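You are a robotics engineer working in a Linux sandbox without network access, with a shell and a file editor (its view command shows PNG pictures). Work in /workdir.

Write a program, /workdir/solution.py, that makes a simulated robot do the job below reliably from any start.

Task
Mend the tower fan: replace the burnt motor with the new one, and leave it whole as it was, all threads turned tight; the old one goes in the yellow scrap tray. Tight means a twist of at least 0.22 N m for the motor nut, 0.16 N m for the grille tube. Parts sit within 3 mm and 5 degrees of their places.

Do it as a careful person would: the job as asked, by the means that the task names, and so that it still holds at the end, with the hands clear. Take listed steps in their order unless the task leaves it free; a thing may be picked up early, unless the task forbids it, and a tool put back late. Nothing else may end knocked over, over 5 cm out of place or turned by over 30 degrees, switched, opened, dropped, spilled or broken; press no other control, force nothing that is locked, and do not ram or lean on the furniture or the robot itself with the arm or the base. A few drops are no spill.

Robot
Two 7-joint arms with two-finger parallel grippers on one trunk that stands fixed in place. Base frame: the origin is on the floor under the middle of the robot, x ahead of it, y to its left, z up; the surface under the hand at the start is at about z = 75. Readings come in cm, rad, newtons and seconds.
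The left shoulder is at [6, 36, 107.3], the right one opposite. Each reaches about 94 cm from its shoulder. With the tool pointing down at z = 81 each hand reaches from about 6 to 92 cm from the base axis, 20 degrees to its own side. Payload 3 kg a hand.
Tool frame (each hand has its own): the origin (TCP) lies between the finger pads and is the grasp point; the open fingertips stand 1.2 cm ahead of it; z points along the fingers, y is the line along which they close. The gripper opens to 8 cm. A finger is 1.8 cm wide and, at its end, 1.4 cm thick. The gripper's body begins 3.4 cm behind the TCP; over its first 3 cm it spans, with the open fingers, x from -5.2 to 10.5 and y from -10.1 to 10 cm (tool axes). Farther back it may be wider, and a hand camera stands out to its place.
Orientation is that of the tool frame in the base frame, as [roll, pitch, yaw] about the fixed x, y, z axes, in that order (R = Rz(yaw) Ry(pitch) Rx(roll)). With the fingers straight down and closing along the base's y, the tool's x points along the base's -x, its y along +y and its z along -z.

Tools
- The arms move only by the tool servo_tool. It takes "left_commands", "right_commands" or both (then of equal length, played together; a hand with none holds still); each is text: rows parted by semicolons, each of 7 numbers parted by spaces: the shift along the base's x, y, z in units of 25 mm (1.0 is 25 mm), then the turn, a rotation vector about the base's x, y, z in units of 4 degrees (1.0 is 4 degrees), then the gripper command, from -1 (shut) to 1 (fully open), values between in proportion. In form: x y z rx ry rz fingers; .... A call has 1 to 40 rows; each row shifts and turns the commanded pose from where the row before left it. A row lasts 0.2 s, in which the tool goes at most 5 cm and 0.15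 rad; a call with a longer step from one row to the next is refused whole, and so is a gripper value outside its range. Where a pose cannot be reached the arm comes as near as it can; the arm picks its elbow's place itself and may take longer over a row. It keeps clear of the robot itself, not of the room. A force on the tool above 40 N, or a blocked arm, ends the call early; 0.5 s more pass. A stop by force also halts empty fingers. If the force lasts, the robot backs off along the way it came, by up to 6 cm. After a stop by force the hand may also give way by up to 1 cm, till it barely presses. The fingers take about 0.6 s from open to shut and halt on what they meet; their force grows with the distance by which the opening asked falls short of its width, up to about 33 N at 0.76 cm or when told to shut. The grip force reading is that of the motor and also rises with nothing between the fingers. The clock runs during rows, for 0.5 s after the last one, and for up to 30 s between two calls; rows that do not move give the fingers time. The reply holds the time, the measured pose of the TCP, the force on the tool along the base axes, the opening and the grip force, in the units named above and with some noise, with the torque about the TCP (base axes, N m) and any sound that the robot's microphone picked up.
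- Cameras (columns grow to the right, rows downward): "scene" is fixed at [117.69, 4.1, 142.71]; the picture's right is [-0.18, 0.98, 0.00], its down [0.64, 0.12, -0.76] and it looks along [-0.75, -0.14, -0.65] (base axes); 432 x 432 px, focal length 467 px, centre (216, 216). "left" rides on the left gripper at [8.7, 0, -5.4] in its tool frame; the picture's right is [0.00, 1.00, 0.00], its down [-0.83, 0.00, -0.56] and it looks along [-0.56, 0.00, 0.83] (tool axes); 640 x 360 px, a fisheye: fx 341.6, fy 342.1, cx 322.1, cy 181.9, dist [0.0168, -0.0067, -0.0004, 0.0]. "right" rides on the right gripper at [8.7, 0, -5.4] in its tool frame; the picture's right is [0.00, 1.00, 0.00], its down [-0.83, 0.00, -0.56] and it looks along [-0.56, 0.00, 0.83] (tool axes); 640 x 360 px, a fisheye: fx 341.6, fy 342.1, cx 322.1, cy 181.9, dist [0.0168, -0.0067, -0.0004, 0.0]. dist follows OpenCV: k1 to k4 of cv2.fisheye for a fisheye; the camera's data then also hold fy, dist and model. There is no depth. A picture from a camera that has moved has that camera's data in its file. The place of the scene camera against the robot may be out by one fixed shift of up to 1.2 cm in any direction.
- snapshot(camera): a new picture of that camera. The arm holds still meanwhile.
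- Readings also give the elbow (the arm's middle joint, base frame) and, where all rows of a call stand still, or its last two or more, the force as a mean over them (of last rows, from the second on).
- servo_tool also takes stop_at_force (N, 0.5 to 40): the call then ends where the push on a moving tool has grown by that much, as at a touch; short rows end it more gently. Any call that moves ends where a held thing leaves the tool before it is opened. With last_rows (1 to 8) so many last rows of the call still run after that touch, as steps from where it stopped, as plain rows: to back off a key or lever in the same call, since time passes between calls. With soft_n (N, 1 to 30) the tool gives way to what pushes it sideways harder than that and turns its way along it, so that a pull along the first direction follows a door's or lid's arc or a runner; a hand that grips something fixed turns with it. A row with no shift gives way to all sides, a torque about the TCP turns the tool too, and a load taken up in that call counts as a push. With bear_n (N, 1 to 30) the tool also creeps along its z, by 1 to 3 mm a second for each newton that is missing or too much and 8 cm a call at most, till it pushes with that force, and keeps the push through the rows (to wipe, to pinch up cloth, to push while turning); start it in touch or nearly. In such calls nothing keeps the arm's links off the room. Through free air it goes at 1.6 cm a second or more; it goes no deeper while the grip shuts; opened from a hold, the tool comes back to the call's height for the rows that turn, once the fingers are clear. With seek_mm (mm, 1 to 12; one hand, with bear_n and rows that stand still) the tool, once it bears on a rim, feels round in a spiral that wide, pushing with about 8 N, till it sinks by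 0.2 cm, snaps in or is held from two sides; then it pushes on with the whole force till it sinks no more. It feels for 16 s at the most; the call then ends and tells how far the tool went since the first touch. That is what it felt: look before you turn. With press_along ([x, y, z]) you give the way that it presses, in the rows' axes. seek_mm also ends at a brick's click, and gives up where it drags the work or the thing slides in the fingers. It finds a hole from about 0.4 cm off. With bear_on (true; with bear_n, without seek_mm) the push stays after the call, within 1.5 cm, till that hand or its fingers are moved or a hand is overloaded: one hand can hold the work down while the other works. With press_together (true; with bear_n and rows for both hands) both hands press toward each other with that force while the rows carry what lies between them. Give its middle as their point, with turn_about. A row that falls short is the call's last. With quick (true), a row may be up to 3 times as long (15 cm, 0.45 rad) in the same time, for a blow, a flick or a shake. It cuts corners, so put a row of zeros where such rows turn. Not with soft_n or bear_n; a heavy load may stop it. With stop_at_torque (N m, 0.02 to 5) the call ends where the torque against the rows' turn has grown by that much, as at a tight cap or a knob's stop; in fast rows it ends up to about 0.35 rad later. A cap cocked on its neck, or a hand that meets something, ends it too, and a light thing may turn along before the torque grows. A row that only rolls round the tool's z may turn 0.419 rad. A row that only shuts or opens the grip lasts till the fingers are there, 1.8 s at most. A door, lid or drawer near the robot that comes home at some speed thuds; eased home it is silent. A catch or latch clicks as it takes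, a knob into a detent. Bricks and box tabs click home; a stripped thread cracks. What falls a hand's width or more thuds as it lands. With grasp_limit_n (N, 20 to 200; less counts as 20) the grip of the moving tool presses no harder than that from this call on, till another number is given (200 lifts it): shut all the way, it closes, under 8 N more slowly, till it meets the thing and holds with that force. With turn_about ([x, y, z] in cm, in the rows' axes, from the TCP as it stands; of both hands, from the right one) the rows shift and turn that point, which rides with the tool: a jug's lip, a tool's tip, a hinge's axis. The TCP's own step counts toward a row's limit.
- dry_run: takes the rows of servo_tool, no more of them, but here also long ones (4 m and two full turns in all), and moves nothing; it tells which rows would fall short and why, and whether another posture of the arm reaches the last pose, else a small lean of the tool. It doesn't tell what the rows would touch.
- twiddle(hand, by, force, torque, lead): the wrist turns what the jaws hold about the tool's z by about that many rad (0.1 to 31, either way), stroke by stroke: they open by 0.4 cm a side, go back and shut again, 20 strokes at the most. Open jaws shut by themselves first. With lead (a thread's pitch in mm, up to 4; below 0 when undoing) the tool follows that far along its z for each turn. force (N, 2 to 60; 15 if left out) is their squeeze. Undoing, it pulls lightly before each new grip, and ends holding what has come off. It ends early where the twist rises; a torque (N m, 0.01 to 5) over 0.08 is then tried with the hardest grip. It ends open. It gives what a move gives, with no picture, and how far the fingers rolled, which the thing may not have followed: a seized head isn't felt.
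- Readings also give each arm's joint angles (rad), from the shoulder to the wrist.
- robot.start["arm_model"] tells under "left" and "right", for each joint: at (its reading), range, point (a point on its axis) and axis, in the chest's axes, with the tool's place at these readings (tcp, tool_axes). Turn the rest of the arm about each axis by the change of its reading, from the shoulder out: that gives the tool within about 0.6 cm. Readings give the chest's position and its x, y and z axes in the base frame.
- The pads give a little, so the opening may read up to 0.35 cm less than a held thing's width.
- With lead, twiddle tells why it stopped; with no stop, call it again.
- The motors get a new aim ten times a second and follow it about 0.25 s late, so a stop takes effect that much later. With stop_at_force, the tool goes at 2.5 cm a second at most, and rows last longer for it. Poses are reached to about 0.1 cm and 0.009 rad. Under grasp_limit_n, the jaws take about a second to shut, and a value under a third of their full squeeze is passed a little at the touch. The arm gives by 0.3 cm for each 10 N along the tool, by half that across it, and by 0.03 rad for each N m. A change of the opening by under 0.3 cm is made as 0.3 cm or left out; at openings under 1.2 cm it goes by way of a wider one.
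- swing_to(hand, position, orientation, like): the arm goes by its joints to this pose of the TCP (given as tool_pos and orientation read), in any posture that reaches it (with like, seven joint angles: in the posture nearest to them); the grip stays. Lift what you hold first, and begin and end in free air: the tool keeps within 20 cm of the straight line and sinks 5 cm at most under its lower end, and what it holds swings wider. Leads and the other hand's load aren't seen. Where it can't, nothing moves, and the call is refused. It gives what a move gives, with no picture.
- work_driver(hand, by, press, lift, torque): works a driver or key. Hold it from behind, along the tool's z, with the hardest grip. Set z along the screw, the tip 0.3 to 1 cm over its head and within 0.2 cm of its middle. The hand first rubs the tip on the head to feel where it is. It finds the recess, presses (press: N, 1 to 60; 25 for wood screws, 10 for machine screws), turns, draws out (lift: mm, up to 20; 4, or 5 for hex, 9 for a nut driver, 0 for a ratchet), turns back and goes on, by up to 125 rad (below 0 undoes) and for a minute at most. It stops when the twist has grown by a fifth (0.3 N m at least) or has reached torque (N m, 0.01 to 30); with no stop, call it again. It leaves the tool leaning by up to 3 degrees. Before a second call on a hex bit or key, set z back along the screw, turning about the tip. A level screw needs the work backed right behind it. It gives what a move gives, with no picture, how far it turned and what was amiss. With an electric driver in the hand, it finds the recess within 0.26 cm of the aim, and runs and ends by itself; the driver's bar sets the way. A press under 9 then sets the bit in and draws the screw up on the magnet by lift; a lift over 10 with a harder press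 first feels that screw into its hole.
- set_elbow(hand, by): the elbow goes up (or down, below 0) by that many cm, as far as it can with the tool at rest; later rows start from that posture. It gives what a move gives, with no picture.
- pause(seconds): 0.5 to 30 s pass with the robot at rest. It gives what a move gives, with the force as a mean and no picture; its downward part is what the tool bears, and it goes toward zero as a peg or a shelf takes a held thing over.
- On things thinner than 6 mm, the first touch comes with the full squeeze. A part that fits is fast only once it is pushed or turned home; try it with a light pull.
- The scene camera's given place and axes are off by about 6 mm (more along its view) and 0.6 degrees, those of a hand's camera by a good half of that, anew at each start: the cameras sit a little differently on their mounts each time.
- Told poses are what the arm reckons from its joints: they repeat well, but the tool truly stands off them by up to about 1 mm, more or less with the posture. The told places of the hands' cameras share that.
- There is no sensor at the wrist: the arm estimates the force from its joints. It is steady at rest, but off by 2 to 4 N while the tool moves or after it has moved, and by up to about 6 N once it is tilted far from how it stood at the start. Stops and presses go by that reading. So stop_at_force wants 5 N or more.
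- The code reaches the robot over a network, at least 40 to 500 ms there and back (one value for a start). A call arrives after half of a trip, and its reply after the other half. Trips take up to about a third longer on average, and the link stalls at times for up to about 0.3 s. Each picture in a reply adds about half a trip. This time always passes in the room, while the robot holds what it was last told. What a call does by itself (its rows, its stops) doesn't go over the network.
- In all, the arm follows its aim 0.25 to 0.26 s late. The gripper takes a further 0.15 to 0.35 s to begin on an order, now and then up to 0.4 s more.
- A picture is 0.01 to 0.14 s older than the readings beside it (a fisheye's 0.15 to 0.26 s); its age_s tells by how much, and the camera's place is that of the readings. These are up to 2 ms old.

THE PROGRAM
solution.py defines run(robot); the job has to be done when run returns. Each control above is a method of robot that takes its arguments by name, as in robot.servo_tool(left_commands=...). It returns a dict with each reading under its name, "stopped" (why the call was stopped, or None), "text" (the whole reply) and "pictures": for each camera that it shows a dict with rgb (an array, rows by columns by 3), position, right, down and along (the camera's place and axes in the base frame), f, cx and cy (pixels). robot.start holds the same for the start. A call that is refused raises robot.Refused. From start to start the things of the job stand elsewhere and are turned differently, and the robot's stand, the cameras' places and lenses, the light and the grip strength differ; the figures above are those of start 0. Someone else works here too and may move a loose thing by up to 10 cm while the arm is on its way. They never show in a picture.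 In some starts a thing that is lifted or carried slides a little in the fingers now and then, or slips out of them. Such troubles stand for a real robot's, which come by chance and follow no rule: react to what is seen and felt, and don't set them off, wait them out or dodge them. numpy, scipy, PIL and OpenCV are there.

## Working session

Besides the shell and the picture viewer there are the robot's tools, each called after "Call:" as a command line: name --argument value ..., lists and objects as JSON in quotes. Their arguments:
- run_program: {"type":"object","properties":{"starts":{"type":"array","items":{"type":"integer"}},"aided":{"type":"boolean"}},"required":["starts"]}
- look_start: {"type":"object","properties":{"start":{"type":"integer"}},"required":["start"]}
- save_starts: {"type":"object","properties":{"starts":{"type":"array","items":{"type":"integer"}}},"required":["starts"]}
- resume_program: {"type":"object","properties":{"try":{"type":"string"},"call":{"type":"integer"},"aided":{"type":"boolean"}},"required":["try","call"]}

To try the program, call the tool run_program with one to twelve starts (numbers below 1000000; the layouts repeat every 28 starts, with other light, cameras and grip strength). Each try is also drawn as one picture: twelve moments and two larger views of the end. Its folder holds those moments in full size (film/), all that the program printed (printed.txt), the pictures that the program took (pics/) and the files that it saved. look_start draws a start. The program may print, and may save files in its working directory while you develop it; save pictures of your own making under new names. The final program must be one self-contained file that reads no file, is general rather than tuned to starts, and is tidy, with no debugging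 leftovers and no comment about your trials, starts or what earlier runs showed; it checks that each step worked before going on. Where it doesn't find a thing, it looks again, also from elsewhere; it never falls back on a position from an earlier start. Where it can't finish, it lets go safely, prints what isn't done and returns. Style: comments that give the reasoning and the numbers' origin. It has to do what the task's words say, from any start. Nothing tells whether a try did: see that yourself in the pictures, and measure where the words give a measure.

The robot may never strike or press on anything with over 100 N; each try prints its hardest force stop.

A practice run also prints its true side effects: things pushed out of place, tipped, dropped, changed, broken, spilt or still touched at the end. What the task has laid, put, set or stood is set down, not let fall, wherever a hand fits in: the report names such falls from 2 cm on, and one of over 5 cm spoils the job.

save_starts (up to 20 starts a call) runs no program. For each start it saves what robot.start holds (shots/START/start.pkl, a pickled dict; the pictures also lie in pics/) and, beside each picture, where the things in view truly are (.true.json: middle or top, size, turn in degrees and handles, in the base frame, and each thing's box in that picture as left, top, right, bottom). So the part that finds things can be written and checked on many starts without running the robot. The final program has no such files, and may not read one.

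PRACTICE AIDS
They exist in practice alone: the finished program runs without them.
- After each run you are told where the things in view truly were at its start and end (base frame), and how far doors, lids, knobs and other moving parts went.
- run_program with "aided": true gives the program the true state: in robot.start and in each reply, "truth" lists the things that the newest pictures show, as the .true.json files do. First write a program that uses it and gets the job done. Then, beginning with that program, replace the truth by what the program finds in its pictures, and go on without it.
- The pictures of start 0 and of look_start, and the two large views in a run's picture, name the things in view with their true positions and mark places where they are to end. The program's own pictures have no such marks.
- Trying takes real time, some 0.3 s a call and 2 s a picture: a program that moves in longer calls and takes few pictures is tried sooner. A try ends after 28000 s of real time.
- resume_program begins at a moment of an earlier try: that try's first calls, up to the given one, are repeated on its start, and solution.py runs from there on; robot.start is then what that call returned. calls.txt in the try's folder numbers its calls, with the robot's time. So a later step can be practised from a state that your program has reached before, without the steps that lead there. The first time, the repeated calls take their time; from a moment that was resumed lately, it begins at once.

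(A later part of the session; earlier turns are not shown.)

```bash
cd /workdir; cat src/60_job.py; cat dev/wrap.py; cat build.sh
```

```text
# ---------------------------------------------------------------- the job

LEANS = (0, -12, -22, 30, 40)               # a lean lengthens the reach; beyond -22 the camera nears the table
RIGHTING_LEAN = 45                          # a part gripped lying at this lean stands at the opposite one
ATTEMPTS = 8
EMPTY = 0.15                                # shut fingers that read less than this hold not even a pin
THREAD_START = 0.6                          # a part that lies on its thread is this far over its seat
# Past a thread's last turn the pads and the seat give 10 to 30 degrees before the twist is there.  Pressed
# down with 18 N the base then slips on the table at about 0.5 N m, which keeps the threads from harm.
WIND_UP = 45


def upward(lean):
    """The way up, in the frame of a tool with this lean."""
    return np.array([np.sin(np.radians(lean)), 0, -np.cos(np.radians(lean))])


def nominal_hold(part, lean):
    """An upright part's pose in the tool frame.  A leaning hand grips higher, as its fingers' corners dip."""
    axis = upward(lean)
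    return Pose(-(part.grip + 0.9 * abs(axis[0])) * axis, axis)


def grip_across(part, pose, lean, turn=0):
    """The tool pose for a lying part: at its middle to carry it, or leaning and near its top to stand it up."""
    pos = pose.at(min(part.grip, part.bodies[0][-1][1] - 0.35) if lean else part.bodies[0][-1][1] / 2 + 0.3)
    ground = part.lowest(pose)[2]
    return Tool(np.append(pos[:2], max(pos[2], ground + 1.6)), pose.heading + turn, lean)


def aimed(tool, hold, pose):
    """The tool pose, shifted (and for a lying part turned) so that it holds the part at this pose so."""
    if pose.fallen:
        tool = replace(tool, yaw=tool.yaw + pose.heading - Pose(pose.foot, tool.rot @ hold.axis).heading)
    return replace(tool, pos=pose.foot - tool.rot @ hold.foot)


def stances(part, hold):
    """The ways to put down a part that is held so, the best first; each is told as an upright part's hold.

    A part held crosswise is laid down.  If standing it up takes more lean than the camera has room for,
    it is let go on its edge, at under 0.6 of the angle at which it would tip over.
    """
    lean = np.degrees(np.arctan2(hold.axis[0], -hold.axis[2]))
    spare = 0.6 * np.degrees(np.arctan2(part.radius, part.height / 2)) if lean < -25 else 1
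    for up in map(upward, [0] if abs(lean) > 75 else lean + np.arange(0, spare, 4)):
        yield Pose(hold.at(part.height / 2) - part.half_height(hold.axis @ up) * up, up)


class Job(Bench):
    def __init__(self, robot):
        super().__init__(robot)
        self.fitter = None                          # the arm that works on the fan
        self.screwed = {NUT, TUBE}                  # the parts that are on their threads
        self.taken_from = None                      # where the held part stood

    def attempt(self, step, *args):
        """Do a step, and begin it again after a mishap."""
        mishap = None
        for _ in range(ATTEMPTS):
            try:
                if mishap:
                    self.recover()
                return step(*args)
            except Mishap as error:
                mishap = error
                print("again:", mishap)
        raise Unfinished(str(mishap))

    def survey(self):
        """Find the fan, the new motor and the tray, and calibrate the camera of the arm nearer the fan."""
        room = self.room
        middle = np.append(np.mean([arm.pos[:2] for arm in self.arms], axis=0), TABLE) + [12, 0, 0]
        for view in [arm.view(self.robot.start) for arm in self.arms]:
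            room.tray = room.tray or search_tray(view)
            for part in (BASE, NEW_MOTOR):
                if part not in room.loose:
                    self.pick_out(view, part, middle, 50)
            room.take_in(view)
        self.attempt(self.use, self.nearer_arm(room.loose[BASE].foot if BASE in room.loose else middle))
        if BASE not in room.loose:
            self.attempt(self.find, BASE, middle)
        self.attempt(self.calibrate, BASE)
        self.fitter = self.arm
        if NEW_MOTOR not in room.loose:
            self.attempt(self.find, NEW_MOTOR, middle)
        if room.tray is None:
            self.attempt(self.find_tray, middle)

    # ---- choosing poses

    def cramp(self, arm, part, *tools):
        """How badly these poses suit the hand at the part: for lack of room and of reach."""
        return sum(self.room.crowding(arm, tool, part) + max(1.5 - arm.spare_reach(tool), 0) for tool in tools)

    def best_tool(self, arm, part, hold, *feet):
        """The least cramped yaw for holding the part at all of these feet: its cost and the first pose."""
        best = np.inf, None
        for roll in range(-135, 136, 15):
            tools = [tool_for(hold, foot, arm.middle_yaw(feet[0]) + roll) for foot in feet]
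            cost = abs(roll + ROLL_MIDDLE[arm.side]) / 150
            if self.held:
                # Turning a leaning hand swings the whole forearm round.
                cost += abs(tools[0].lean * (tools[0].yaw - arm.tool.yaw)) / 2000
                if self.held_pose(tools[0]).fallen and part is not OLD_MOTOR:
                    tools.append(grip_across(part, self.held_pose(tools[0]), RIGHTING_LEAN))
            best = min(best, (cost + self.cramp(arm, part, *tools), tools[0]), key=lambda choice: choice[0])
        return best

    def shaft_way(self, part):
        """The part's foot in the fan, and where it is lifted clear of what stays there."""
        foot = self.room.loose[BASE].foot
        return foot + part.seat * UP, np.append(foot[:2], self.room.top(part) + CLEAR)

    def landing(self, arm, part, hold, place):
        """The best pose for putting the part, held so, in the "fan", in the "tray" or on the "table"."""
        room = self.room
        if place == "fan":
            # Only the tube has to be lifted so high that it may take a lean to reach.
            suits = arm is self.fitter and abs(hold.axis[0]) < (0.4 if part is TUBE else 0.1)
            return self.best_tool(arm, part, hold, *self.shaft_way(part)) if suits else (np.inf, None)
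        if place == "tray":
            options = sorted(((0.2 * np.linalg.norm(local), room.tray.place(local))
                              for local in grid(np.linspace(-3.5, 3.5, 5), [-1.5, 0, 1.5], [TRAY_FLOOR])),
                             key=lambda option: option[0])
        else:
            # The arm that takes it on must reach it with the fingers straight down.
            taker = self.nearer_arm(room.tray.centre) if part is OLD_MOTOR else self.fitter
            start = self.held_pose(arm.tool).foot if self.held else room.pose(part).foot
            size = max(part.radius, part.height / 2 * (abs(hold.axis[0]) > 0.96))
            options = [(cost, spot) for cost, spot in room.spots(part, start, size)
                       if all(40 < apart(spot, a.shoulder) < 76 for a in (arm, taker))]
        best = np.inf, None
        for stance in stances(part, hold):
            for extra, foot in options[:40]:
                if extra < best[0]:
                    cost, tool = self.best_tool(arm, part, stance, foot)
                    best = min(best, (extra + cost, tool), key=lambda choice: choice[0])
            if best[1]:
                break
        return best

    def grips(self, arm, part):
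        """The ways for this arm to grip the part: cost, tool pose and hold."""
        pose, in_fan = self.room.pose(part), part in self.room.stack
        if pose.fallen:
            # The burnt motor may stay lying.  For the others a grip from above only serves to lay them better.
            for lean, turn in [(0, 0), (0, 180), (RIGHTING_LEAN, 0)]:
                tool = grip_across(part, pose, lean, turn)
                cost = self.cramp(arm, part, tool) + 10 * (lean == 0 and part is not OLD_MOTOR)
                yield cost, tool, Pose((pose.foot - tool.pos) @ tool.rot, pose.axis @ tool.rot)
            return
        for lean in LEANS[:3 if part is TUBE else 1 if in_fan else None]:
            hold = nominal_hold(part, lean)
            yield *self.best_tool(arm, part, hold, *(self.shaft_way(part) if in_fan else [pose.foot])), hold

    def plan(self, part, place):
        """Arm, gripping pose and hold for taking the part there, or for taking it to a nearer spot first."""
        in_fan, choices = part in self.room.stack, []
        for arm in [self.fitter] if in_fan else self.arms:
            for cost, tool, hold in self.grips(arm, part):
                cost += (abs(tool.lean) / 12 if tool else 0) + 2 * (arm is not self.arm)
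                if cost < min([c[0] for c in choices] + [np.inf]):
                    onward = 0 if place == "table" else self.landing(arm, part, hold, place)[0]
                    detour = 8 if in_fan else 1000
                    choices += [(cost + onward, arm, tool, hold, place), (cost + detour, arm, tool, hold, "table")]
        if not choices:
            raise Unfinished(f"no hand gets at the {part.name}")
        return min(choices, key=lambda choice: choice[0])[1:]

    def hover(self, part, tool):
        """The pose over the gripping pose from which the fingers clear the part."""
        pose = self.room.pose(part)
        top = self.room.top() if part in self.room.stack else part.lowest(pose)[2] + 2 * part.half_height(pose.axis[2])
        return self.arm.drawn_in(tool.at_height(top + 1.5 + CLEAR))

    # ---- gripping and letting go

    def straddle(self, part, tool, hold):
        """Go over the part, measure it and put the open fingers round it; gives its pose."""
        arm = self.arm
        arm.set_opening(part.width + PLAY)
        self.travel(self.hover(part, tool))
        pose = self.confirm(part)
        planned, tool = tool, aimed(tool, hold, pose)
        if apart(planned.pos, tool.pos) > 1:
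            raise Mishap(f"the {part.name} has been moved")
        arm.go(self.hover(part, tool))
        arm.shift(tool.pos - arm.pos, stop_at_force=8)
        if np.linalg.norm(arm.pos - tool.pos) > 0.35:
            raise Mishap(f"the hand did not get down round the {part.name}")
        return pose

    def close_on(self, part):
        self.arm.set_opening(0)
        if abs(self.arm.opening - part.width) > 0.3:
            raise Mishap(f"the fingers closed to {self.arm.opening:.1f} cm, not on the {part.name}")

    def cap_is_off(self):
        return self.fitter.sounds[-1:] == ["pop"]

    def press_cap(self):
        """Press the gripped cap home on the tube; it snaps in at about 10 N."""
        self.arm.play([], 12, bear_n=20)
        self.arm.sounds.clear()

    def take(self, part, tool, hold):
        """Grip the part and lift it a little."""
        arm, room = self.arm, self.room
        pose = self.straddle(part, tool, hold)
        self.close_on(part)
        if part is TUBE and self.cap_is_off():
            self.press_cap()
        from_fan = part in room.stack
        room.remove(part)
        # The pads centre the part between them; along them it stays where it was seen.
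        self.held, self.taken_from = part, pose.foot
        self.hold = Pose((pose.foot - arm.pos) @ arm.rot * [1, 0, 1], unit(pose.axis @ arm.rot * [1, 0, 1]))
        if arm.shift(CLEAR * UP, 0.3, stop_at_force=15):
            raise Mishap(f"the {part.name} is stuck")
        view = self.look()
        if from_fan and part.pitch and (self.cap_is_off() or self.base_is_lifted(view)):
            self.screwed.add(part)
            raise Mishap(f"the {part.name} is still on its thread")
        self.check_hold(view)

    def base_is_lifted(self, view):
        foot, shape = self.room.loose[BASE].foot, self.room.shape(BASE)
        seen = best_sighting(measure(view, shape, Pose(foot + lift * UP), self.hiding(BASE), (0.3, 0.3, 0.3, 0, 0, 0))
                             for lift in (0, CLEAR))
        return seen is not None and seen.pose.foot[2] > TABLE + CLEAR / 2

    def check_hold(self, view):
        """Make sure that the held part has not slid in the fingers by more than a fit may err."""
        part = self.held
        if part is TUBE and self.cap_is_off():
            raise Mishap("the cap came off the tube")
        slide = part.slide_room if self.arm.opening < part.width - 0.5 else self.sight_slide(view)
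        if slide > self.slid + 0.45:
            self.slid = slide
            raise Mishap(f"the {part.name} slid in the fingers")

    def carry(self, tool):
        """Take the held part to this pose, with a look at it after a long climb."""
        arm, height = self.arm, self.cruise_height(tool)
        if height > arm.pos[2] + 3:
            arm.go(arm.drawn_in(arm.tool.at_height(height)), step=1.5)
            self.check_hold(self.look())
        self.travel(tool)

    def rise_from(self, part):
        arm = self.arm
        arm.set_opening(part.width + PLAY)
        if self.hover(part, arm.tool).pos[2] > arm.pos[2]:
            arm.go(self.hover(part, arm.tool), step=1.5)

    def let_go(self, ground=None):
        """Open the fingers and rise from the held part, which rests on this ground or else is in the fan."""
        part, pose = self.held, self.held_pose(self.arm.tool)
        self.held, self.slid = None, 0.0
        if ground is None:
            self.room.put(part)
        else:
            axis = unit(pose.axis * [1, 1, 0]) if pose.fallen else UP
            self.room.put(part, Pose(part.foot_over(np.append(part.lowest(pose)[:2], ground), axis), axis))
        self.rise_from(part)

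    def touch_down(self, ground):
        """Lower the held part until it rests; gives how far over this ground it seems to be then."""
        arm = self.arm
        level = arm.pos[2] - (self.held.lowest(self.held_pose(arm.tool))[2] - ground)
        if arm.pos[2] > level + 0.7:
            arm.lower_to(level + 0.7)
        arm.lower_to(level - self.slid - 0.7, 0.12, 5)
        return arm.pos[2] - level

    def set_down(self, place):
        """Put the held part down in the "tray" or on the "table"."""
        arm, room, part = self.arm, self.room, self.held
        for again in (True, True, False):
            tool = self.landing(arm, part, self.hold, place)[1]
            if tool is None:
                raise Mishap(f"there is no room for the {part.name} in the {place}")
            self.carry(tool.raised(self.slid + CLEAR + (TRAY_HEIGHT - TRAY_FLOOR) * (place == "tray")))
            tray, view = room.tray, self.look()
            self.check_hold(view)
            if place == "table" or not tray.is_gone(view, self.hiding()):
                break
            if again and room.tray is tray:
                self.find_tray(tray.centre)
        ground = TABLE + TRAY_FLOOR * (place == "tray")
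        early = self.touch_down(ground)
        if early > 1.4:
            # No thing here is lower than that.  Either one is in the way, or the part has slid unseen.
            room.bar(arm.pos)
            self.slid += early
            raise Mishap(f"the {part.name} met something too early")
< truncated lines 298-363 >
...self, part):
        """Put the open fingers round the part; gives its height over its seat and the yaws to turn between."""
        room, arm = self.room, self.fitter
        self.use(arm)
        centre = room.pose(part).at(part.turning_grip)
        yaws = arm.middle_yaw(centre) + np.arange(-120, 141, 10)
        balls = (arm_balls(arm, Tool(centre, yaw), part.width + PLAY) for yaw in yaws)
        free = np.array([room.gaps(*b, BASE).min() > 0.7 for b in balls] + [False])
        runs = [(start, start + np.argmin(free[start:]) - 1) for start in np.flatnonzero(free)]
        first, last = yaws[list(max(runs + [(0, 0)], key=lambda run: run[1] - run[0]))]
        if last - first < WIND_UP + 15:
            raise Unfinished(f"the hand has no room to turn the {part.name}")
        tool = Tool(room.pose(part).at(part.grip), np.clip(arm.tool.yaw, first, last))
        pose = self.straddle(part, tool, nominal_hold(part, 0))
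        return pose.foot[2] - TABLE - part.seat, first, last

    def regrip(self, part, yaw, height):
        """Open, turn the wrist to this yaw and close again: this far over the part's seat, or at a touch."""
        arm = self.arm
        arm.set_opening(part.width + PLAY)
        arm.sag += 0.5                              # a palm that rubs on the cap would turn the tube along
        arm.spin(yaw - arm.tool.yaw, 22)
        arm.shift(self.room.loose[BASE].foot + (part.seat + height) * UP - arm.pos, 0.2, stop_at_force=6)
        self.close_on(part)

    def unscrew(self, part):
        """Turn the part off its thread, with over half a turn to spare, and leave it lying on the thread."""
        arm = self.fitter
        lift, first, last = self.reach_for_thread(part)
        total = 360 * (part.turns * np.clip(1 - lift / THREAD_START, 0.15, 1) + 0.55)
        count = int(np.ceil(total / (last - first)))
        for stroke in range(count):
            self.regrip(part, last - total / count, part.turning_grip + np.clip(lift, 0, THREAD_START))
            if stroke == 0:
                # Press before the first turn, or the base would turn instead.
                arm.play([], 6, bear_n=18)
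            if arm.spin(last - arm.tool.yaw, 18 if stroke else 12, bear_n=10 if stroke else 18):
                raise Mishap(f"the hand was stopped in unscrewing the {part.name}")
            lift += part.pitch * total / count / 360
        self.rise_from(part)
        if self.confirm(part).foot[2] < TABLE + part.seat + THREAD_START - 0.2:
            raise Mishap(f"the {part.name} has not come up its thread")
        self.screwed.discard(part)

    def twist(self):
        """The torque against a clockwise turn."""
        return self.arm.reading("ft_torque")[2]

    def run_down(self, part, angle, first, last):
        """Turn the part in by this angle, so that the wrist can go on; gives the twists read on the way."""
        arm, twists = self.arm, []
        count = int(np.ceil((angle + WIND_UP) / (last - first)))
        marks = np.minimum(np.linspace(0, angle + WIND_UP, count + 1), angle)
        for done, stroke in zip(marks, np.diff(marks)):
            self.regrip(part, last, part.turning_grip + part.pitch * (angle - done) / 360)
            arm.play([], 4, bear_n=14)
            twists.append(self.twist())
            if arm.spin(-stroke, 12, 3, bear_n=14):
                raise Mishap(f"the hand was stopped in screwing on the {part.name}")
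            twists.append(self.twist())
        return twists[:-1]

    def wind_up(self, part, offset):
        """Turn on in small steps; tells whether the twist has grown to what the part needs.

        Single readings scatter by 0.1 N m, so it takes a mean that is well over the mark.  A stop by
        torque is of no use here: it ends the push, and the wound-up pads then spin the base.
        """
        twists = [self.twist() - offset]
        for _ in range(WIND_UP // 5):
            self.arm.spin(-5, 4, 3, bear_n=18)
            twists.append(self.twist() - offset)
            if len(twists) >= 3 and np.mean(twists[-3:]) > part.twist + 0.12:
                return True
        return np.mean(twists[-6:]) > part.twist + 0.04

    def tighten(self, part):
        """Turn the part down its thread until it is tight."""
        self.bring(part, "fan")
        lift, first, last = self.reach_for_thread(part)
        # Of a part that has been turned before, only its height tells how far it has to go (to 0.1 cm).
        angle = 360 * (max(lift - 0.1, 0) / part.pitch if part in self.screwed else part.turns)
        self.screwed.add(part)
        free_twists = self.run_down(part, angle, first, last)
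        for _ in range(5):
            if self.wind_up(part, np.mean(free_twists)):
                break
            free_twists += self.run_down(part, 0, first, last)
        else:
            raise Mishap(f"the {part.name} does not get tight")
        if part is TUBE:
            self.regrip(part, self.arm.tool.yaw, part.grip)
            self.press_cap()
        self.rise_from(part)
        if self.confirm(part).foot[2] > TABLE + part.seat + 0.25:
            self.hop(part, "table")
            raise Mishap(f"the {part.name} went tight short of its seat")

    # ---- whole steps

    def hop(self, part, place):
        if part in self.screwed:
            self.unscrew(part)
        arm, tool, hold, place = self.plan(part, place)
        self.use(arm)
        if not arm.calibrated and not self.room.pose(part).fallen:
            self.calibrate(part)
            tool = aimed(tool, hold, self.room.pose(part))
        self.take(part, tool, hold)
        if place == "fan":
            self.insert()
        else:
            self.set_down(place)

    def bring(self, part, place):
        """Bring the part to the "table", the "tray" or the "fan", and see that it is there."""
        room = self.room
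        for hops_left in range(4, -1, -1):
            if room.place_of(part) == place and not (place == "table" and room.pose(part).fallen):
                break
            if not hops_left:
                raise Mishap(f"the {part.name} did not get to the {place}")
            self.hop(part, place)
        if apart(self.arm.pos, room.pose(part).foot) > 4 or self.arm.tool.lean < -25:
            arm, tool = self.plan(part, "table")[:2]
            self.use(arm)
            self.travel(self.hover(part, tool))
        pose = self.confirm(part)
        if place == "fan" and pose.foot[2] > TABLE + part.seat + THREAD_START * bool(part.pitch) + 0.3:
            self.hop(part, "table")
            raise Mishap(f"the {part.name} did not sit home")

    def working_spot(self):
        """The nearest place for the fan at which the hand gets over it and can turn beside the leaflet."""
        room, arm, foot = self.room, self.fitter, self.room.loose[BASE].foot
        highest = (room.top() + 1.5 + CLEAR - TABLE) * UP

        def suits(spot, spare, margin):
            return arm.spare_reach(Tool(spot + highest, 0)) > spare and room.margin("air", spot) > margin

        if suits(foot, 0.4, 7.5):
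            return None
        for spot in sorted(disc_points(foot, 18, 1), key=lambda spot: apart(spot, foot)):
            way = np.linspace(foot, spot, 8)[1:] + 1.5 * UP
            if (suits(spot, 2, 9) and room.margin("table", spot) > BASE.radius + 2
                    and room.gaps(way, BASE.radius, BASE).min() > 0.7):
                return spot
        raise Unfinished("the fan cannot be brought within reach")

    def carry_fan(self, spot):
        """Carry the whole fan by its cap to this spot, just over the table and without turning it."""
        arm, room = self.arm, self.room
        feet = [foot + TUBE.seat * UP for foot in (room.loose[BASE].foot, spot)]
        choices = []
        for lean in (0, -12, -22):
            hold = nominal_hold(TUBE, lean)
            cost, tool = self.best_tool(arm, TUBE, hold, *feet)
            choices.append((cost + abs(lean) / 4, tool, hold))
        cost, tool, hold = min(choices, key=lambda choice: choice[0])
        if tool is None:
            raise Unfinished("the fan is out of reach")
        self.straddle(TUBE, tool, hold)
        self.close_on(TUBE)
        tool, way = arm.tool, spot - room.loose[BASE].foot
        arm.shift(0.7 * UP, 0.15)
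        if not self.cap_is_off():
            arm.shift(way, 0.4, stop_at_force=12)
        arm.lower_to(tool.pos[2] - 0.1, 0.12, 10)
        self.press_cap()
        room.loose[BASE] = Pose(room.loose[BASE].foot + (arm.pos - tool.pos) * [1, 1, 0])
        self.rise_from(TUBE)
        if apart(self.confirm(TUBE).foot, spot) > 1.2:
            raise Mishap("the fan did not come along")

    def steps(self):
        """The steps of the job, each with what it does."""
        yield "finding the fan, the new motor and the tray", self.survey
        home, spot = self.room.loose[BASE].foot, self.working_spot()
        if spot is not None:
            yield "bringing the fan within reach", lambda: self.attempt(self.carry_fan, spot)
        for part in (TUBE, DRUM, NUT, SLEEVE):
            yield f"taking off the {part.name}", lambda: self.attempt(self.bring, part, "table")
        yield "putting the burnt motor in the tray", lambda: self.attempt(self.bring, OLD_MOTOR, "tray")
        for part in (NEW_MOTOR, SLEEVE, NUT, DRUM, TUBE):
            yield f"fitting the {part.name}", lambda: (self.attempt(self.tighten, part) if part.pitch else
                                                       self.attempt(self.bring, part, "fan"))
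        if spot is not None:
            yield "putting the fan back in its place", lambda: self.attempt(self.carry_fan, home)

    def leave(self):
        """Put down what is still held, if need be right where it is, and draw the hand back."""
        if self.held or self.arm.asked_opening == 0:
            with suppress(Unfinished):
                self.attempt(self.recover)
        if self.held:
            self.put_under_hand()
        self.attempt(self.withdraw)


def run(robot):
    job, doing = Job(robot), "starting"
    try:
        for doing, step in job.steps():
            print(doing)
            step()
        print("The fan is mended.")
    except (Unfinished, robot.Refused) as error:
        print(f"Not done: {doing}, and all that follows it ({error}).")
    try:
        job.leave()
    except (Mishap, Unfinished, robot.Refused) as error:
        print(f"The hand could not be drawn back ({error}).")


# ================= development logging (not part of the final program)
import pickle as _pk, time as _tm, traceback as _tb
np.set_printoptions(precision=2, suppress=True, linewidth=220)
_N={'tower fan base':(BASE,2),'new motor':(NEW_MOTOR,2.4),'burnt motor':(OLD_MOTOR,2.4),'motor sleeve':(SLEEVE,.78),'motor nut':(NUT,1.6),'blower drum':(DRUM,5.15),'grille tube':(TUBE,6.6)}
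_print=print; _LOG=open('log.txt','w'); _SPY=[None]
def print(*a):
    _print(*a,file=_LOG,flush=True); t=' '.join(map(str,a))
    if not t.startswith(('   ','finding','taking','putting the b','fitting')): _print('[%s]'%(_SPY[0] and _SPY[0].n),t)
class _Spy:
    def __init__(s,r): s.r=r; s.start=r.start; s.Refused=r.Refused; s.truth={}; s.n=0; s.pics=0; s.note(r.start)
    def note(s,r):
        s.now={t['name']:t for t in r.get('truth') or []}; s.truth.update(s.now)
    def servo_tool(s,**k):
        t0=_tm.time(); r=s.r.servo_tool(**k); t0=_tm.time()-t0; s.n+=1; h='left' if 'left_commands' in k else 'right'
        rows=np.array([[float(v) for v in x.split()] for x in k[h+'_commands'].split(';')])
        R=Rotation.from_euler('xyz',r[h+'_orientation']).as_matrix()
        tail=[l.replace('the force on the tool changed by as much as was asked','FORCE').split('; the commanded')[0][:150]+(' heard'+l.split('heard')[1] if 'heard' in l[150:] else '') for l in r['text'].split('\n') if not l.startswith(('left_','right_','chest','time','stops so','head pan')) and 'joints allow' not in l]
        print('   #%d %.0fs(%.0f) %s n%d d%s t%.0f -> %s y%.1f l%.1f F%s T%s w%.2f'%(s.n,r['time'],t0,h[0],len(rows),rows[:,:3].sum(0)*2.5,rows[:,5].sum()*4,np.array(r[h+'_tool_pos']),np.degrees(np.arctan2(-R[0,1],R[1,1])),np.degrees(np.arcsin(R[2,0])),np.array(r[h+'_ft_force']),np.array(r[h+'_ft_torque']),r[h+'_grip_width']),*['%s=%s'%(a,b) for a,b in k.items() if 'comm' not in a],'|'.join(tail))
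        return r
    def snapshot(s,**k):
        r=s.r.snapshot(**k); s.n+=1; s.pics+=1; s.note(r); s.last=r; return r
    def __getattr__(s,n): return getattr(s.r,n)
def _err(spy,part,pose):
    for n,t in spy.now.items():
        if n in _N and _N[n][0].name==part.name: return 'err%s tilt%s yaw%s'%(pose.at(_N[n][1])-t['centre'],t.get('tilt'),t['yaw'])
    return ''
_look=Bench.look
def _l(self):
    before={p:q.foot for p,q in self.room.loose.items()}; tray=self.room.tray
    v=_look(self); spy=self.robot
    d=dict(pic={**v.pic,'rgb':cv2.imencode('.png',v.pic['rgb'])[1]},opening=self.arm.opening,white=self.arm.white,err=self.arm.mount_error,truth=list(spy.now.values()),held=self.held and (self.held.name,self.hold.foot,self.hold.axis),stack=[p.name for p in self.room.stack],loose={p.name:(q.foot,q.axis) for p,q in self.room.loose.items()})
    _pk.dump(d,open('v%03d.pkl'%spy.n,'wb')); print('   #%d look'%spy.n,*['NOTICED %s %s->%s'%(p.name,before[p],q.foot) for p,q in self.room.loose.items() if p in before and apart(before[p],q.foot)>1.5],'TRAY %s'%self.room.tray.centre if self.room.tray is not tray else ''); return v
Bench.look=_l
_bs=best_sighting; _lastS=[None]
def best_sighting(ss):
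    ss=[s for s in ss if s]; _lastS[0]=max(ss,key=lambda s:s.score,default=None); return _bs(ss)
_ms=measure; _lastM=[None]
def measure(*a,**k): _lastM[0]=_ms(*a,**k); return _lastM[0]
def _q(s): return 'e%.2f c%.2f'%(s.edges,s.colours) if s else 'nothing'
_sight=Bench.sight
def _s(self,view,part):
    p=_sight(self,view,part); print('      sight',part.name,p and p.foot,_q(_lastS[0]),_err(self.robot,part,p) if p else 'FAILED'); return p
Bench.sight=_s
_sh=Bench.sight_slide
def _h(self,view):
    _lastS[0]=None; p=_sh(self,view); w=lambda h:Pose(view.tool_pos+view.tool_rot@h.foot,view.tool_rot@h.axis)
    print('      held',self.held.name,'slide %.2f'%p,'best other',_q(_lastS[0]),'nominal',_err(self.robot,self.held,w(self.hold))); return p
Bench.sight_slide=_h
_cal=Bench.calibrate
def _c(self,part):
    _cal(self,part); print('      calibrated',self.arm.side,self.arm.mount_error,_err(self.robot,part,self.room.loose[part]))
Bench.calibrate=_c
_run=run
def run(robot):
    t0=_tm.time(); spy=_SPY[0]=_Spy(robot)
    try: _run(spy)
    except Exception: print(_tb.format_exc())
    print('REAL %.0f s, cpu %.0f s, calls %d, pics %d'%(_tm.time()-t0,_tm.process_time(),spy.n,spy.pics))
#!/bin/bash
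# build.sh [dev]
cd /workdir; cat src/*.py > solution.py; [ "$1" = dev ] && cat dev/wrap.py >> solution.py; python3 -m py_compile solution.py; python3 -m pyflakes solution.py 2>/dev/null; rm -rf __pycache__; wc -l solution.py
```

```bash
cd /workdir; sed -n 290,368p src/60_job.py; ls dev
```

```text
                self.find_tray(tray.centre)
        ground = TABLE + TRAY_FLOOR * (place == "tray")
        early = self.touch_down(ground)
        if early > 1.4:
            # No thing here is lower than that.  Either one is in the way, or the part has slid unseen.
            room.bar(arm.pos)
            self.slid += early
            raise Mishap(f"the {part.name} met something too early")
        self.let_go(ground)

    def insert(self):
        """Put the held part in its place on the fan; a threaded part stays where its thread begins."""
        arm, room, part = self.arm, self.room, self.held
        tool = self.landing(arm, part, self.hold, "fan")[1]
        if tool is None:
            raise Mishap(f"the hand has no room to put the {part.name} in")
        top = room.top()
        self.carry(stood_back(tool.raised(top + CLEAR - TABLE - part.seat)))
        view = self.look()
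        self.check_hold(view)
        base = self.sight(view, BASE)
        if base is None or apart(base.foot, self.held_pose(tool).foot) > 1.5:
            raise Mishap("the base is not where it was expected")

        def way_to(height):
            return np.append(base.foot[:2], height) - arm.pos - arm.rot @ self.hold.foot

        rest = TABLE + part.seat + THREAD_START * bool(part.pitch)
        arm.go(replace(arm.tool, pos=arm.pos + way_to(top + CLEAR)), step=1.5)
        # Each stage aims anew, which takes out what the arm has drifted in the one before.
        for height, step in [(top + 0.4, 0.3), (rest + 2, 0.5), (rest + 1.9, 0.2)]:
            if way_to(height)[2] < 0 and arm.shift(way_to(height), step, stop_at_force=6):
                break
        arm.shift(way_to(rest - 0.4), 0.15, stop_at_force=6)
        for options in ({"bear_n": 7}, {"bear_n": 9, "seek_mm": 3}):
            if way_to(rest)[2] < -0.4:
                arm.play([], 8, press_along=[0, 0, -1], **options)
        if way_to(rest)[2] < -0.4:
            arm.shift((top + CLEAR - self.held_pose(arm.tool).foot[2]) * UP)
            raise Mishap(f"the {part.name} does not go in")
        self.let_go()

    def put_under_hand(self):
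        """Lower the held part where it is, on the fan or on the table, and let go of it."""
        part, foot = self.held, self.held_pose(self.arm.tool).foot
        on_fan = apart(foot, self.room.loose[BASE].foot) < 1.5
        if self.arm.opening > EMPTY:
            self.touch_down(TABLE + (part.seat + THREAD_START * bool(part.pitch)) * on_fan)
            if part is TUBE and self.cap_is_off():
                self.press_cap()
        self.let_go(None if on_fan else TABLE)

    def recover(self):
        """After a mishap: put down what is still held, and free the hand."""
        arm, room, part = self.arm, self.room, self.held
        if part is None:
            arm.set_opening(max(arm.asked_opening, arm.opening + PLAY))
            if arm.pos[2] < LOOKOUT - 8:
                arm.go(arm.drawn_in(arm.tool.raised(7)), step=1.5)
            return
        arm.set_opening(0)
        foot = self.held_pose(arm.tool).foot
        if arm.opening <= EMPTY:
            self.put_under_hand()
            self.find(part, foot)
        elif (foot[2] < room.top() + 0.5 if apart(foot, room.loose[BASE].foot) < 1.5 else
              apart(foot, self.taken_from) < 0.5) or part is TUBE and self.cap_is_off():
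            self.put_under_hand()
        else:
            self.set_down("table")

    # ---- threads

    def reach_for_thread(self, part):
        """Put the open fingers round the part; gives its height over its seat and the yaws to turn between."""
        room, arm = self.room, self.fitter
        self.use(arm)
        centre = room.pose(part).at(part.turning_grip)
        yaws = arm.middle_yaw(centre) + np.arange(-120, 141, 10)
bundle.py
cam1.pkl
col.py
col2.py
colall.py
colours.pkl
colrep.py
colstat.py
core.py
core0.py
ed.py
heldset.py
lg.sh
old_shape.py
solution_028_dev.py
src_029
t1.py
t10.py
t2.py
t3.py
t4.py
t5.py
t6.py
t7.py
t8.py
t9.py
tw.py
vv.py
wrap.py
```

Call:
run_program --starts '[97,102,103,105,108,109,111,84,92,89,90,95]'

```text
start 97: the program ran to its end; ended at 610 s after 324 calls; force stops 0; side effects: none; picture: runs/032_start97/film.png
truly, at the start (base frame, cm): tower fan base middle [66.1, 15.8, 77.0], turned -137.0 degrees; new motor middle [76.5, 27.1, 77.4], turned -55.0 degrees; blower drum middle [66.1, 15.8, 86.5], turned -137.0 degrees; grille tube middle [66.1, 15.8, 84.2], turned -137.0 degrees; top cap middle [66.1, 15.8, 91.5], turned -137.0 degrees; yellow scrap tray top [75.4, -4.5, 75.4], turned -129.0 degrees; yellow scrap tray middle [75.4, -4.5, 76.7], turned -129.0 degrees
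truly, at the end (base frame, cm): tower fan base middle [66.9, 16.8, 77.0], turned -137.0 degrees; blower drum middle [66.9, 16.8, 86.5], turned -132.0 degrees; grille tube middle [66.9, 16.8, 84.2], turned 34.0 degrees; top cap middle [66.9, 16.8, 91.5], turned 34.0 degrees; burnt motor middle [74.3, -3.9, 77.8], turned -153.0 degrees; yellow scrap tray top [75.4, -4.5, 75.4], turned -129.0 degrees
[323] The fan is mended.
[324] REAL 1136 s, cpu 13 s, calls 324, pics 59

start 102: the program ran to its end; ended at 645 s after 337 calls; force stops 0; side effects: none; picture: runs/032_start102/film.png
truly, at the start (base frame, cm): tower fan base middle [73.7, 17.0, 77.0], turned -120.0 degrees; new motor middle [64.3, 3.9, 77.4], turned -88.0 degrees; blower drum middle [73.7, 17.0, 86.5], turned -120.0 degrees; grille tube middle [73.7, 17.0, 84.2], turned -120.0 degrees; top cap middle [73.7, 17.0, 91.5], turned -120.0 degrees; yellow scrap tray top [78.7, -1.5, 75.4], turned -119.0 degrees
truly, at the end (base frame, cm): tower fan base middle [73.7, 16.7, 77.0], turned -129.0 degrees; blower drum middle [73.6, 16.7, 86.5], turned -124.0 degrees; grille tube middle [73.7, 16.7, 84.2], turned -16.0 degrees; top cap middle [73.7, 16.7, 91.5], turned -18.0 degrees; burnt motor middle [78.4, -1.2, 77.8], turned -129.0 degrees; yellow scrap tray top [78.7, -1.5, 75.4], turned -119.0 degrees
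[336] The fan is mended.
[337] REAL 1213 s, cpu 13 s, calls 337, pics 63

start 103: the program ran to its end; ended at 672 s after 350 calls; force stops 0; side effects: none; picture: runs/032_start103/film.png
truly, at the start (base frame, cm): tower fan base middle [70.1, 6.5, 77.0], turned -76.0 degrees; new motor middle [68.8, -5.5, 77.4], turned 50.0 degrees; blower drum middle [70.1, 6.5, 86.5], turned -76.0 degrees; grille tube middle [70.1, 6.5, 84.2], turned -76.0 degrees; top cap middle [70.1, 6.5, 91.5], turned -76.0 degrees; yellow scrap tray top [75.8, -18.3, 75.4], turned -73.0 degrees
truly, at the end (base frame, cm): tower fan base middle [70.9, 6.8, 77.0], turned -79.0 degrees; blower drum middle [70.9, 6.8, 86.5], turned -75.0 degrees; grille tube middle [70.9, 6.8, 84.2], turned 85.0 degrees; top cap middle [70.9, 6.8, 91.5], turned 81.0 degrees; burnt motor middle [75.5, -18.6, 77.8], turned -52.0 degrees; yellow scrap tray top [75.8, -18.3, 75.4], turned -73.0 degrees
[349] The fan is mended.
[350] REAL 1186 s, cpu 14 s, calls 350, pics 68

start 105: the program ran to its end; ended at 738 s after 353 calls; force stops 0; side effects: none; picture: runs/032_start105/film.png
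truly, at the start (base frame, cm): tower fan base middle [75.6, 5.7, 77.0], turned -139.0 degrees; new motor middle [62.8, -11.2, 77.4], turned 63.0 degrees; blower drum middle [75.6, 5.7, 86.5], turned -139.0 degrees; grille tube middle [75.6, 5.7, 84.2], turned -139.0 degrees; top cap middle [75.6, 5.7, 91.5], turned -139.0 degrees; yellow scrap tray top [74.4, -15.1, 75.4], turned -88.0 degrees; yellow scrap tray middle [74.4, -15.1, 76.7], turned -88.0 degrees
truly, at the end (base frame, cm): tower fan base middle [76.1, 4.6, 77.0], turned -165.0 degrees; blower drum middle [76.0, 4.6, 86.5], turned -157.0 degrees; grille tube middle [76.1, 4.6, 84.2], turned 11.0 degrees; top cap middle [76.1, 4.6, 91.5], turned 12.0 degrees; burnt motor middle [74.2, -14.5, 77.8], turned 163.0 degrees; yellow scrap tray top [74.4, -15.1, 75.4], turned -88.0 degrees
[352] The fan is mended.
[353] REAL 1243 s, cpu 14 s, calls 353, pics 68

start 108: the program ran to its end; ended at 715 s after 339 calls; force stops 0; side effects: none; picture: runs/032_start108/film.png
truly, at the start (base frame, cm): tower fan base middle [78.9, 27.6, 77.0], turned -159.0 degrees; new motor middle [65.8, 7.2, 77.4], turned 14.0 degrees; blower drum middle [78.9, 27.6, 86.5], turned -159.0 degrees; grille tube middle [78.9, 27.6, 84.2], turned -159.0 degrees; top cap middle [78.9, 27.6, 91.5], turned -159.0 degrees; yellow scrap tray top [75.6, -9.1, 75.4], turned -111.0 degrees; yellow scrap tray middle [75.6, -9.1, 76.7], turned -111.0 degrees
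truly, at the end (base frame, cm): tower fan base middle [78.7, 27.9, 77.0], turned -174.0 degrees; blower drum middle [78.7, 27.9, 86.5], turned -169.0 degrees; grille tube middle [78.7, 27.9, 84.2], turned -25.0 degrees; top cap middle [78.7, 27.9, 91.5], turned -26.0 degrees; burnt motor middle [74.5, -8.4, 77.8], turned 116.0 degrees; yellow scrap tray top [75.7, -9.1, 75.4], turned -111.0 degrees
[338] The fan is mended.
[339] REAL 1239 s, cpu 13 s, calls 339, pics 64

start 109: the program ran to its end; ended at 584 s after 326 calls; force stops 0; side effects: none; picture: runs/032_start109/film.png
truly, at the start (base frame, cm): tower fan base middle [70.6, 11.0, 77.0], turned -162.0 degrees; new motor middle [55.8, 8.1, 77.4], turned 84.0 degrees; blower drum middle [70.6, 11.0, 86.5], turned -162.0 degrees; grille tube middle [70.6, 11.0, 84.2], turned -162.0 degrees; top cap middle [70.6, 11.0, 91.5], turned -162.0 degrees; yellow scrap tray top [60.8, -11.0, 75.4], turned -144.0 degrees; yellow scrap tray middle [60.8, -11.0, 76.7], turned -144.0 degrees
truly, at the end (base frame, cm): tower fan base middle [70.8, 10.2, 77.0], turned -173.0 degrees; blower drum middle [70.8, 10.2, 86.5], turned -170.0 degrees; grille tube middle [70.8, 10.2, 84.2], turned -33.0 degrees; top cap middle [70.8, 10.2, 91.5], turned -33.0 degrees; burnt motor middle [60.9, -11.3, 77.8], turned 176.0 degrees; yellow scrap tray top [60.8, -11.0, 75.4], turned -144.0 degrees
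[325] The fan is mended.
[326] REAL 1128 s, cpu 12 s, calls 326, pics 60

start 111: the program ran to its end; ended at 641 s after 335 calls; force stops 0; side effects: none; picture: runs/032_start111/film.png
truly, at the start (base frame, cm): tower fan base middle [73.2, 9.6, 77.0], turned -147.0 degrees; new motor middle [63.5, 23.6, 77.4], turned 55.0 degrees; blower drum middle [73.2, 9.6, 86.5], turned -147.0 degrees; grille tube middle [73.2, 9.6, 84.2], turned -147.0 degrees; top cap middle [73.2, 9.6, 91.5], turned -147.0 degrees; yellow scrap tray top [54.9, -4.7, 75.4], turned -151.0 degrees; yellow scrap tray middle [54.9, -4.7, 76.7], turned -151.0 degrees; tower fan leaflet middle [88.1, -4.7, 88.3], turned -135.0 degrees
truly, at the end (base frame, cm): tower fan base middle [72.7, 9.1, 77.0], turned -163.0 degrees; blower drum middle [72.7, 9.1, 86.5], turned -153.0 degrees; grille tube middle [72.7, 9.1, 84.2], turned -18.0 degrees; top cap middle [72.7, 9.1, 91.5], turned -18.0 degrees; burnt motor middle [54.8, -4.2, 77.8], turned -163.0 degrees; yellow scrap tray top [54.9, -4.7, 75.4], turned -151.0 degrees
[112] again: the motor nut slid in the fingers
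[334] The fan is mended.
[335] REAL 1176 s, cpu 12 s, calls 335, pics 61

start 84: the program ran to its end; ended at 629 s after 322 calls; force stops 0; side effects: none; picture: runs/032_start84/film.png
truly, at the start (base frame, cm): tower fan base middle [74.4, -12.4, 77.0], turned 161.0 degrees; new motor middle [50.3, 11.0, 77.4], turned 161.0 degrees; blower drum middle [74.4, -12.4, 86.5], turned 161.0 degrees; grille tube middle [74.4, -12.4, 84.2], turned 161.0 degrees; top cap middle [74.4, -12.4, 91.5], turned 161.0 degrees; yellow scrap tray top [45.3, -7.2, 75.4], turned -153.0 degrees; tower fan leaflet middle [61.6, -33.8, 88.3], turned 173.0 degrees; yellow scrap tray middle [45.3, -7.2, 76.7], turned -153.0 degrees
truly, at the end (base frame, cm): tower fan base middle [74.7, -12.3, 77.0], turned 151.0 degrees; new motor middle [74.7, -12.3, 80.0], turned 121.0 degrees; blower drum middle [74.7, -12.3, 86.5], turned 156.0 degrees; grille tube middle [74.7, -12.3, 84.2], turned -46.0 degrees; top cap middle [74.6, -12.4, 91.5], turned -46.0 degrees; burnt motor middle [46.0, -7.6, 77.8], turned -120.0 degrees; yellow scrap tray top [45.3, -7.2, 75.4], turned -153.0 degrees; tower fan leaflet middle [61.6, -33.8, 88.3], turned 173.0 degrees; yellow scrap tray middle [45.3, -7.2, 76.7], turned -153.0 degrees
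[321] The fan is mended.
[322] REAL 1165 s, cpu 14 s, calls 322, pics 59

start 92: the program ran to its end; ended at 809 s after 356 calls; force stops 0; side effects: none; picture: runs/032_start92/film.png
truly, at the start (base frame, cm): tower fan base middle [79.2, 10.0, 77.0], turned -129.0 degrees; new motor middle [62.0, -7.7, 77.4], turned -3.0 degrees; blower drum middle [79.2, 10.0, 86.5], turned -129.0 degrees; grille tube middle [79.2, 10.0, 84.2], turned -129.0 degrees; top cap middle [79.2, 10.0, 91.5], turned -129.0 degrees; yellow scrap tray top [82.2, -25.3, 75.4], turned -81.0 degrees; yellow scrap tray middle [82.2, -25.3, 76.7], turned -81.0 degrees
truly, at the end (base frame, cm): tower fan base middle [80.0, 9.6, 77.0], turned -140.0 degrees; blower drum middle [79.9, 9.7, 86.5], turned -129.0 degrees; grille tube middle [80.0, 9.6, 84.2], turned -4.0 degrees; top cap middle [80.0, 9.6, 91.5], turned -5.0 degrees; burnt motor middle [82.3, -25.2, 77.8], turned 171.0 degrees; yellow scrap tray top [82.2, -25.3, 75.4], turned -81.0 degrees
[182] again: the new motor has been moved
[355] The fan is mended.
[356] REAL 1267 s, cpu 13 s, calls 356, pics 68

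start 89: the program ran to its end; ended at 726 s after 359 calls; force stops 0; side effects: none; picture: runs/032_start89/film.png
truly, at the start (base frame, cm): tower fan base middle [77.6, 14.5, 77.0], turned -130.0 degrees; new motor middle [68.7, 3.0, 77.4], turned 144.0 degrees; blower drum middle [77.6, 14.5, 86.5], turned -130.0 degrees; grille tube middle [77.6, 14.5, 84.2], turned -130.0 degrees; top cap middle [77.6, 14.5, 91.5], turned -130.0 degrees; yellow scrap tray top [78.2, -18.7, 75.4], turned 116.0 degrees
truly, at the end (base frame, cm): tower fan base middle [78.6, 14.9, 77.0], turned -124.0 degrees; blower drum middle [78.5, 15.0, 86.5], turned -122.0 degrees; grille tube middle [78.6, 14.9, 84.2], turned -9.0 degrees; top cap middle [78.6, 14.9, 91.5], turned -10.0 degrees; burnt motor middle [78.3, -19.0, 77.8], turned -146.0 degrees; yellow scrap tray top [78.2, -18.7, 75.4], turned 116.0 degrees
[185] again: the new motor slid in the fingers
[358] The fan is mended.
[359] REAL 1236 s, cpu 13 s, calls 359, pics 69

start 90: the program ran to its end; ended at 364 s after 183 calls; force stops 0; side effects: none; picture: runs/032_start90/film.png
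truly, at the start (base frame, cm): tower fan base middle [75.0, 11.3, 77.0], turned -54.0 degrees; new motor middle [61.0, -18.0, 77.4], turned -4.0 degrees; blower drum middle [75.0, 11.3, 86.5], turned -54.0 degrees; grille tube middle [75.0, 11.3, 84.2], turned -54.0 degrees; top cap middle [75.0, 11.3, 91.5], turned -54.0 degrees; yellow scrap tray top [73.8, -11.4, 75.4], turned 49.0 degrees; yellow scrap tray middle [73.8, -11.4, 76.7], turned 49.0 degrees
truly, at the end (base frame, cm): tower fan base middle [75.2, 10.9, 77.0], turned -40.0 degrees; new motor middle [61.0, -14.4, 76.2], turned -1.0 degrees; motor sleeve middle [66.0, 37.2, 75.8], turned -17.0 degrees; blower drum middle [62.2, 2.1, 80.1], turned -52.0 degrees; motor nut middle [64.1, 18.1, 76.6], turned 100.0 degrees; grille tube middle [76.0, 28.2, 81.6], turned 115.0 degrees; top cap middle [76.0, 28.1, 88.8], turned 115.0 degrees; burnt motor middle [72.9, -10.6, 77.8], turned -54.0 degrees; yellow scrap tray top [73.8, -11.4, 75.4], turned 49.0 degrees
[178] again: it slipped out of the fingers
[182] Not done: fitting the new motor, and all that follows it (no hand gets at the new motor).
[183] REAL 724 s, cpu 13 s, calls 183, pics 38

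start 95: the program ran to its end; ended at 619 s after 325 calls; force stops 0; side effects: none; picture: runs/032_start95/film.png
truly, at the start (base frame, cm): tower fan base middle [72.9, 6.4, 77.0], turned -121.0 degrees; new motor middle [60.0, -0.1, 77.4], turned 125.0 degrees; blower drum middle [72.9, 6.4, 86.5], turned -121.0 degrees; grille tube middle [72.9, 6.4, 84.2], turned -121.0 degrees; top cap middle [72.9, 6.4, 91.5], turned -121.0 degrees; yellow scrap tray top [68.3, -12.5, 75.4], turned -102.0 degrees; yellow scrap tray middle [68.3, -12.5, 76.7], turned -102.0 degrees
truly, at the end (base frame, cm): tower fan base middle [72.4, 5.4, 77.0], turned -139.0 degrees; blower drum middle [72.4, 5.4, 86.5], turned -128.0 degrees; grille tube middle [72.4, 5.4, 84.2], turned -24.0 degrees; top cap middle [72.4, 5.4, 91.5], turned -24.0 degrees; burnt motor middle [66.7, -12.9, 77.8], turned -105.0 degrees; yellow scrap tray top [68.3, -12.5, 75.4], turned -102.0 degrees
[324] The fan is mended.
[325] REAL 1204 s, cpu 12 s, calls 325, pics 60
```

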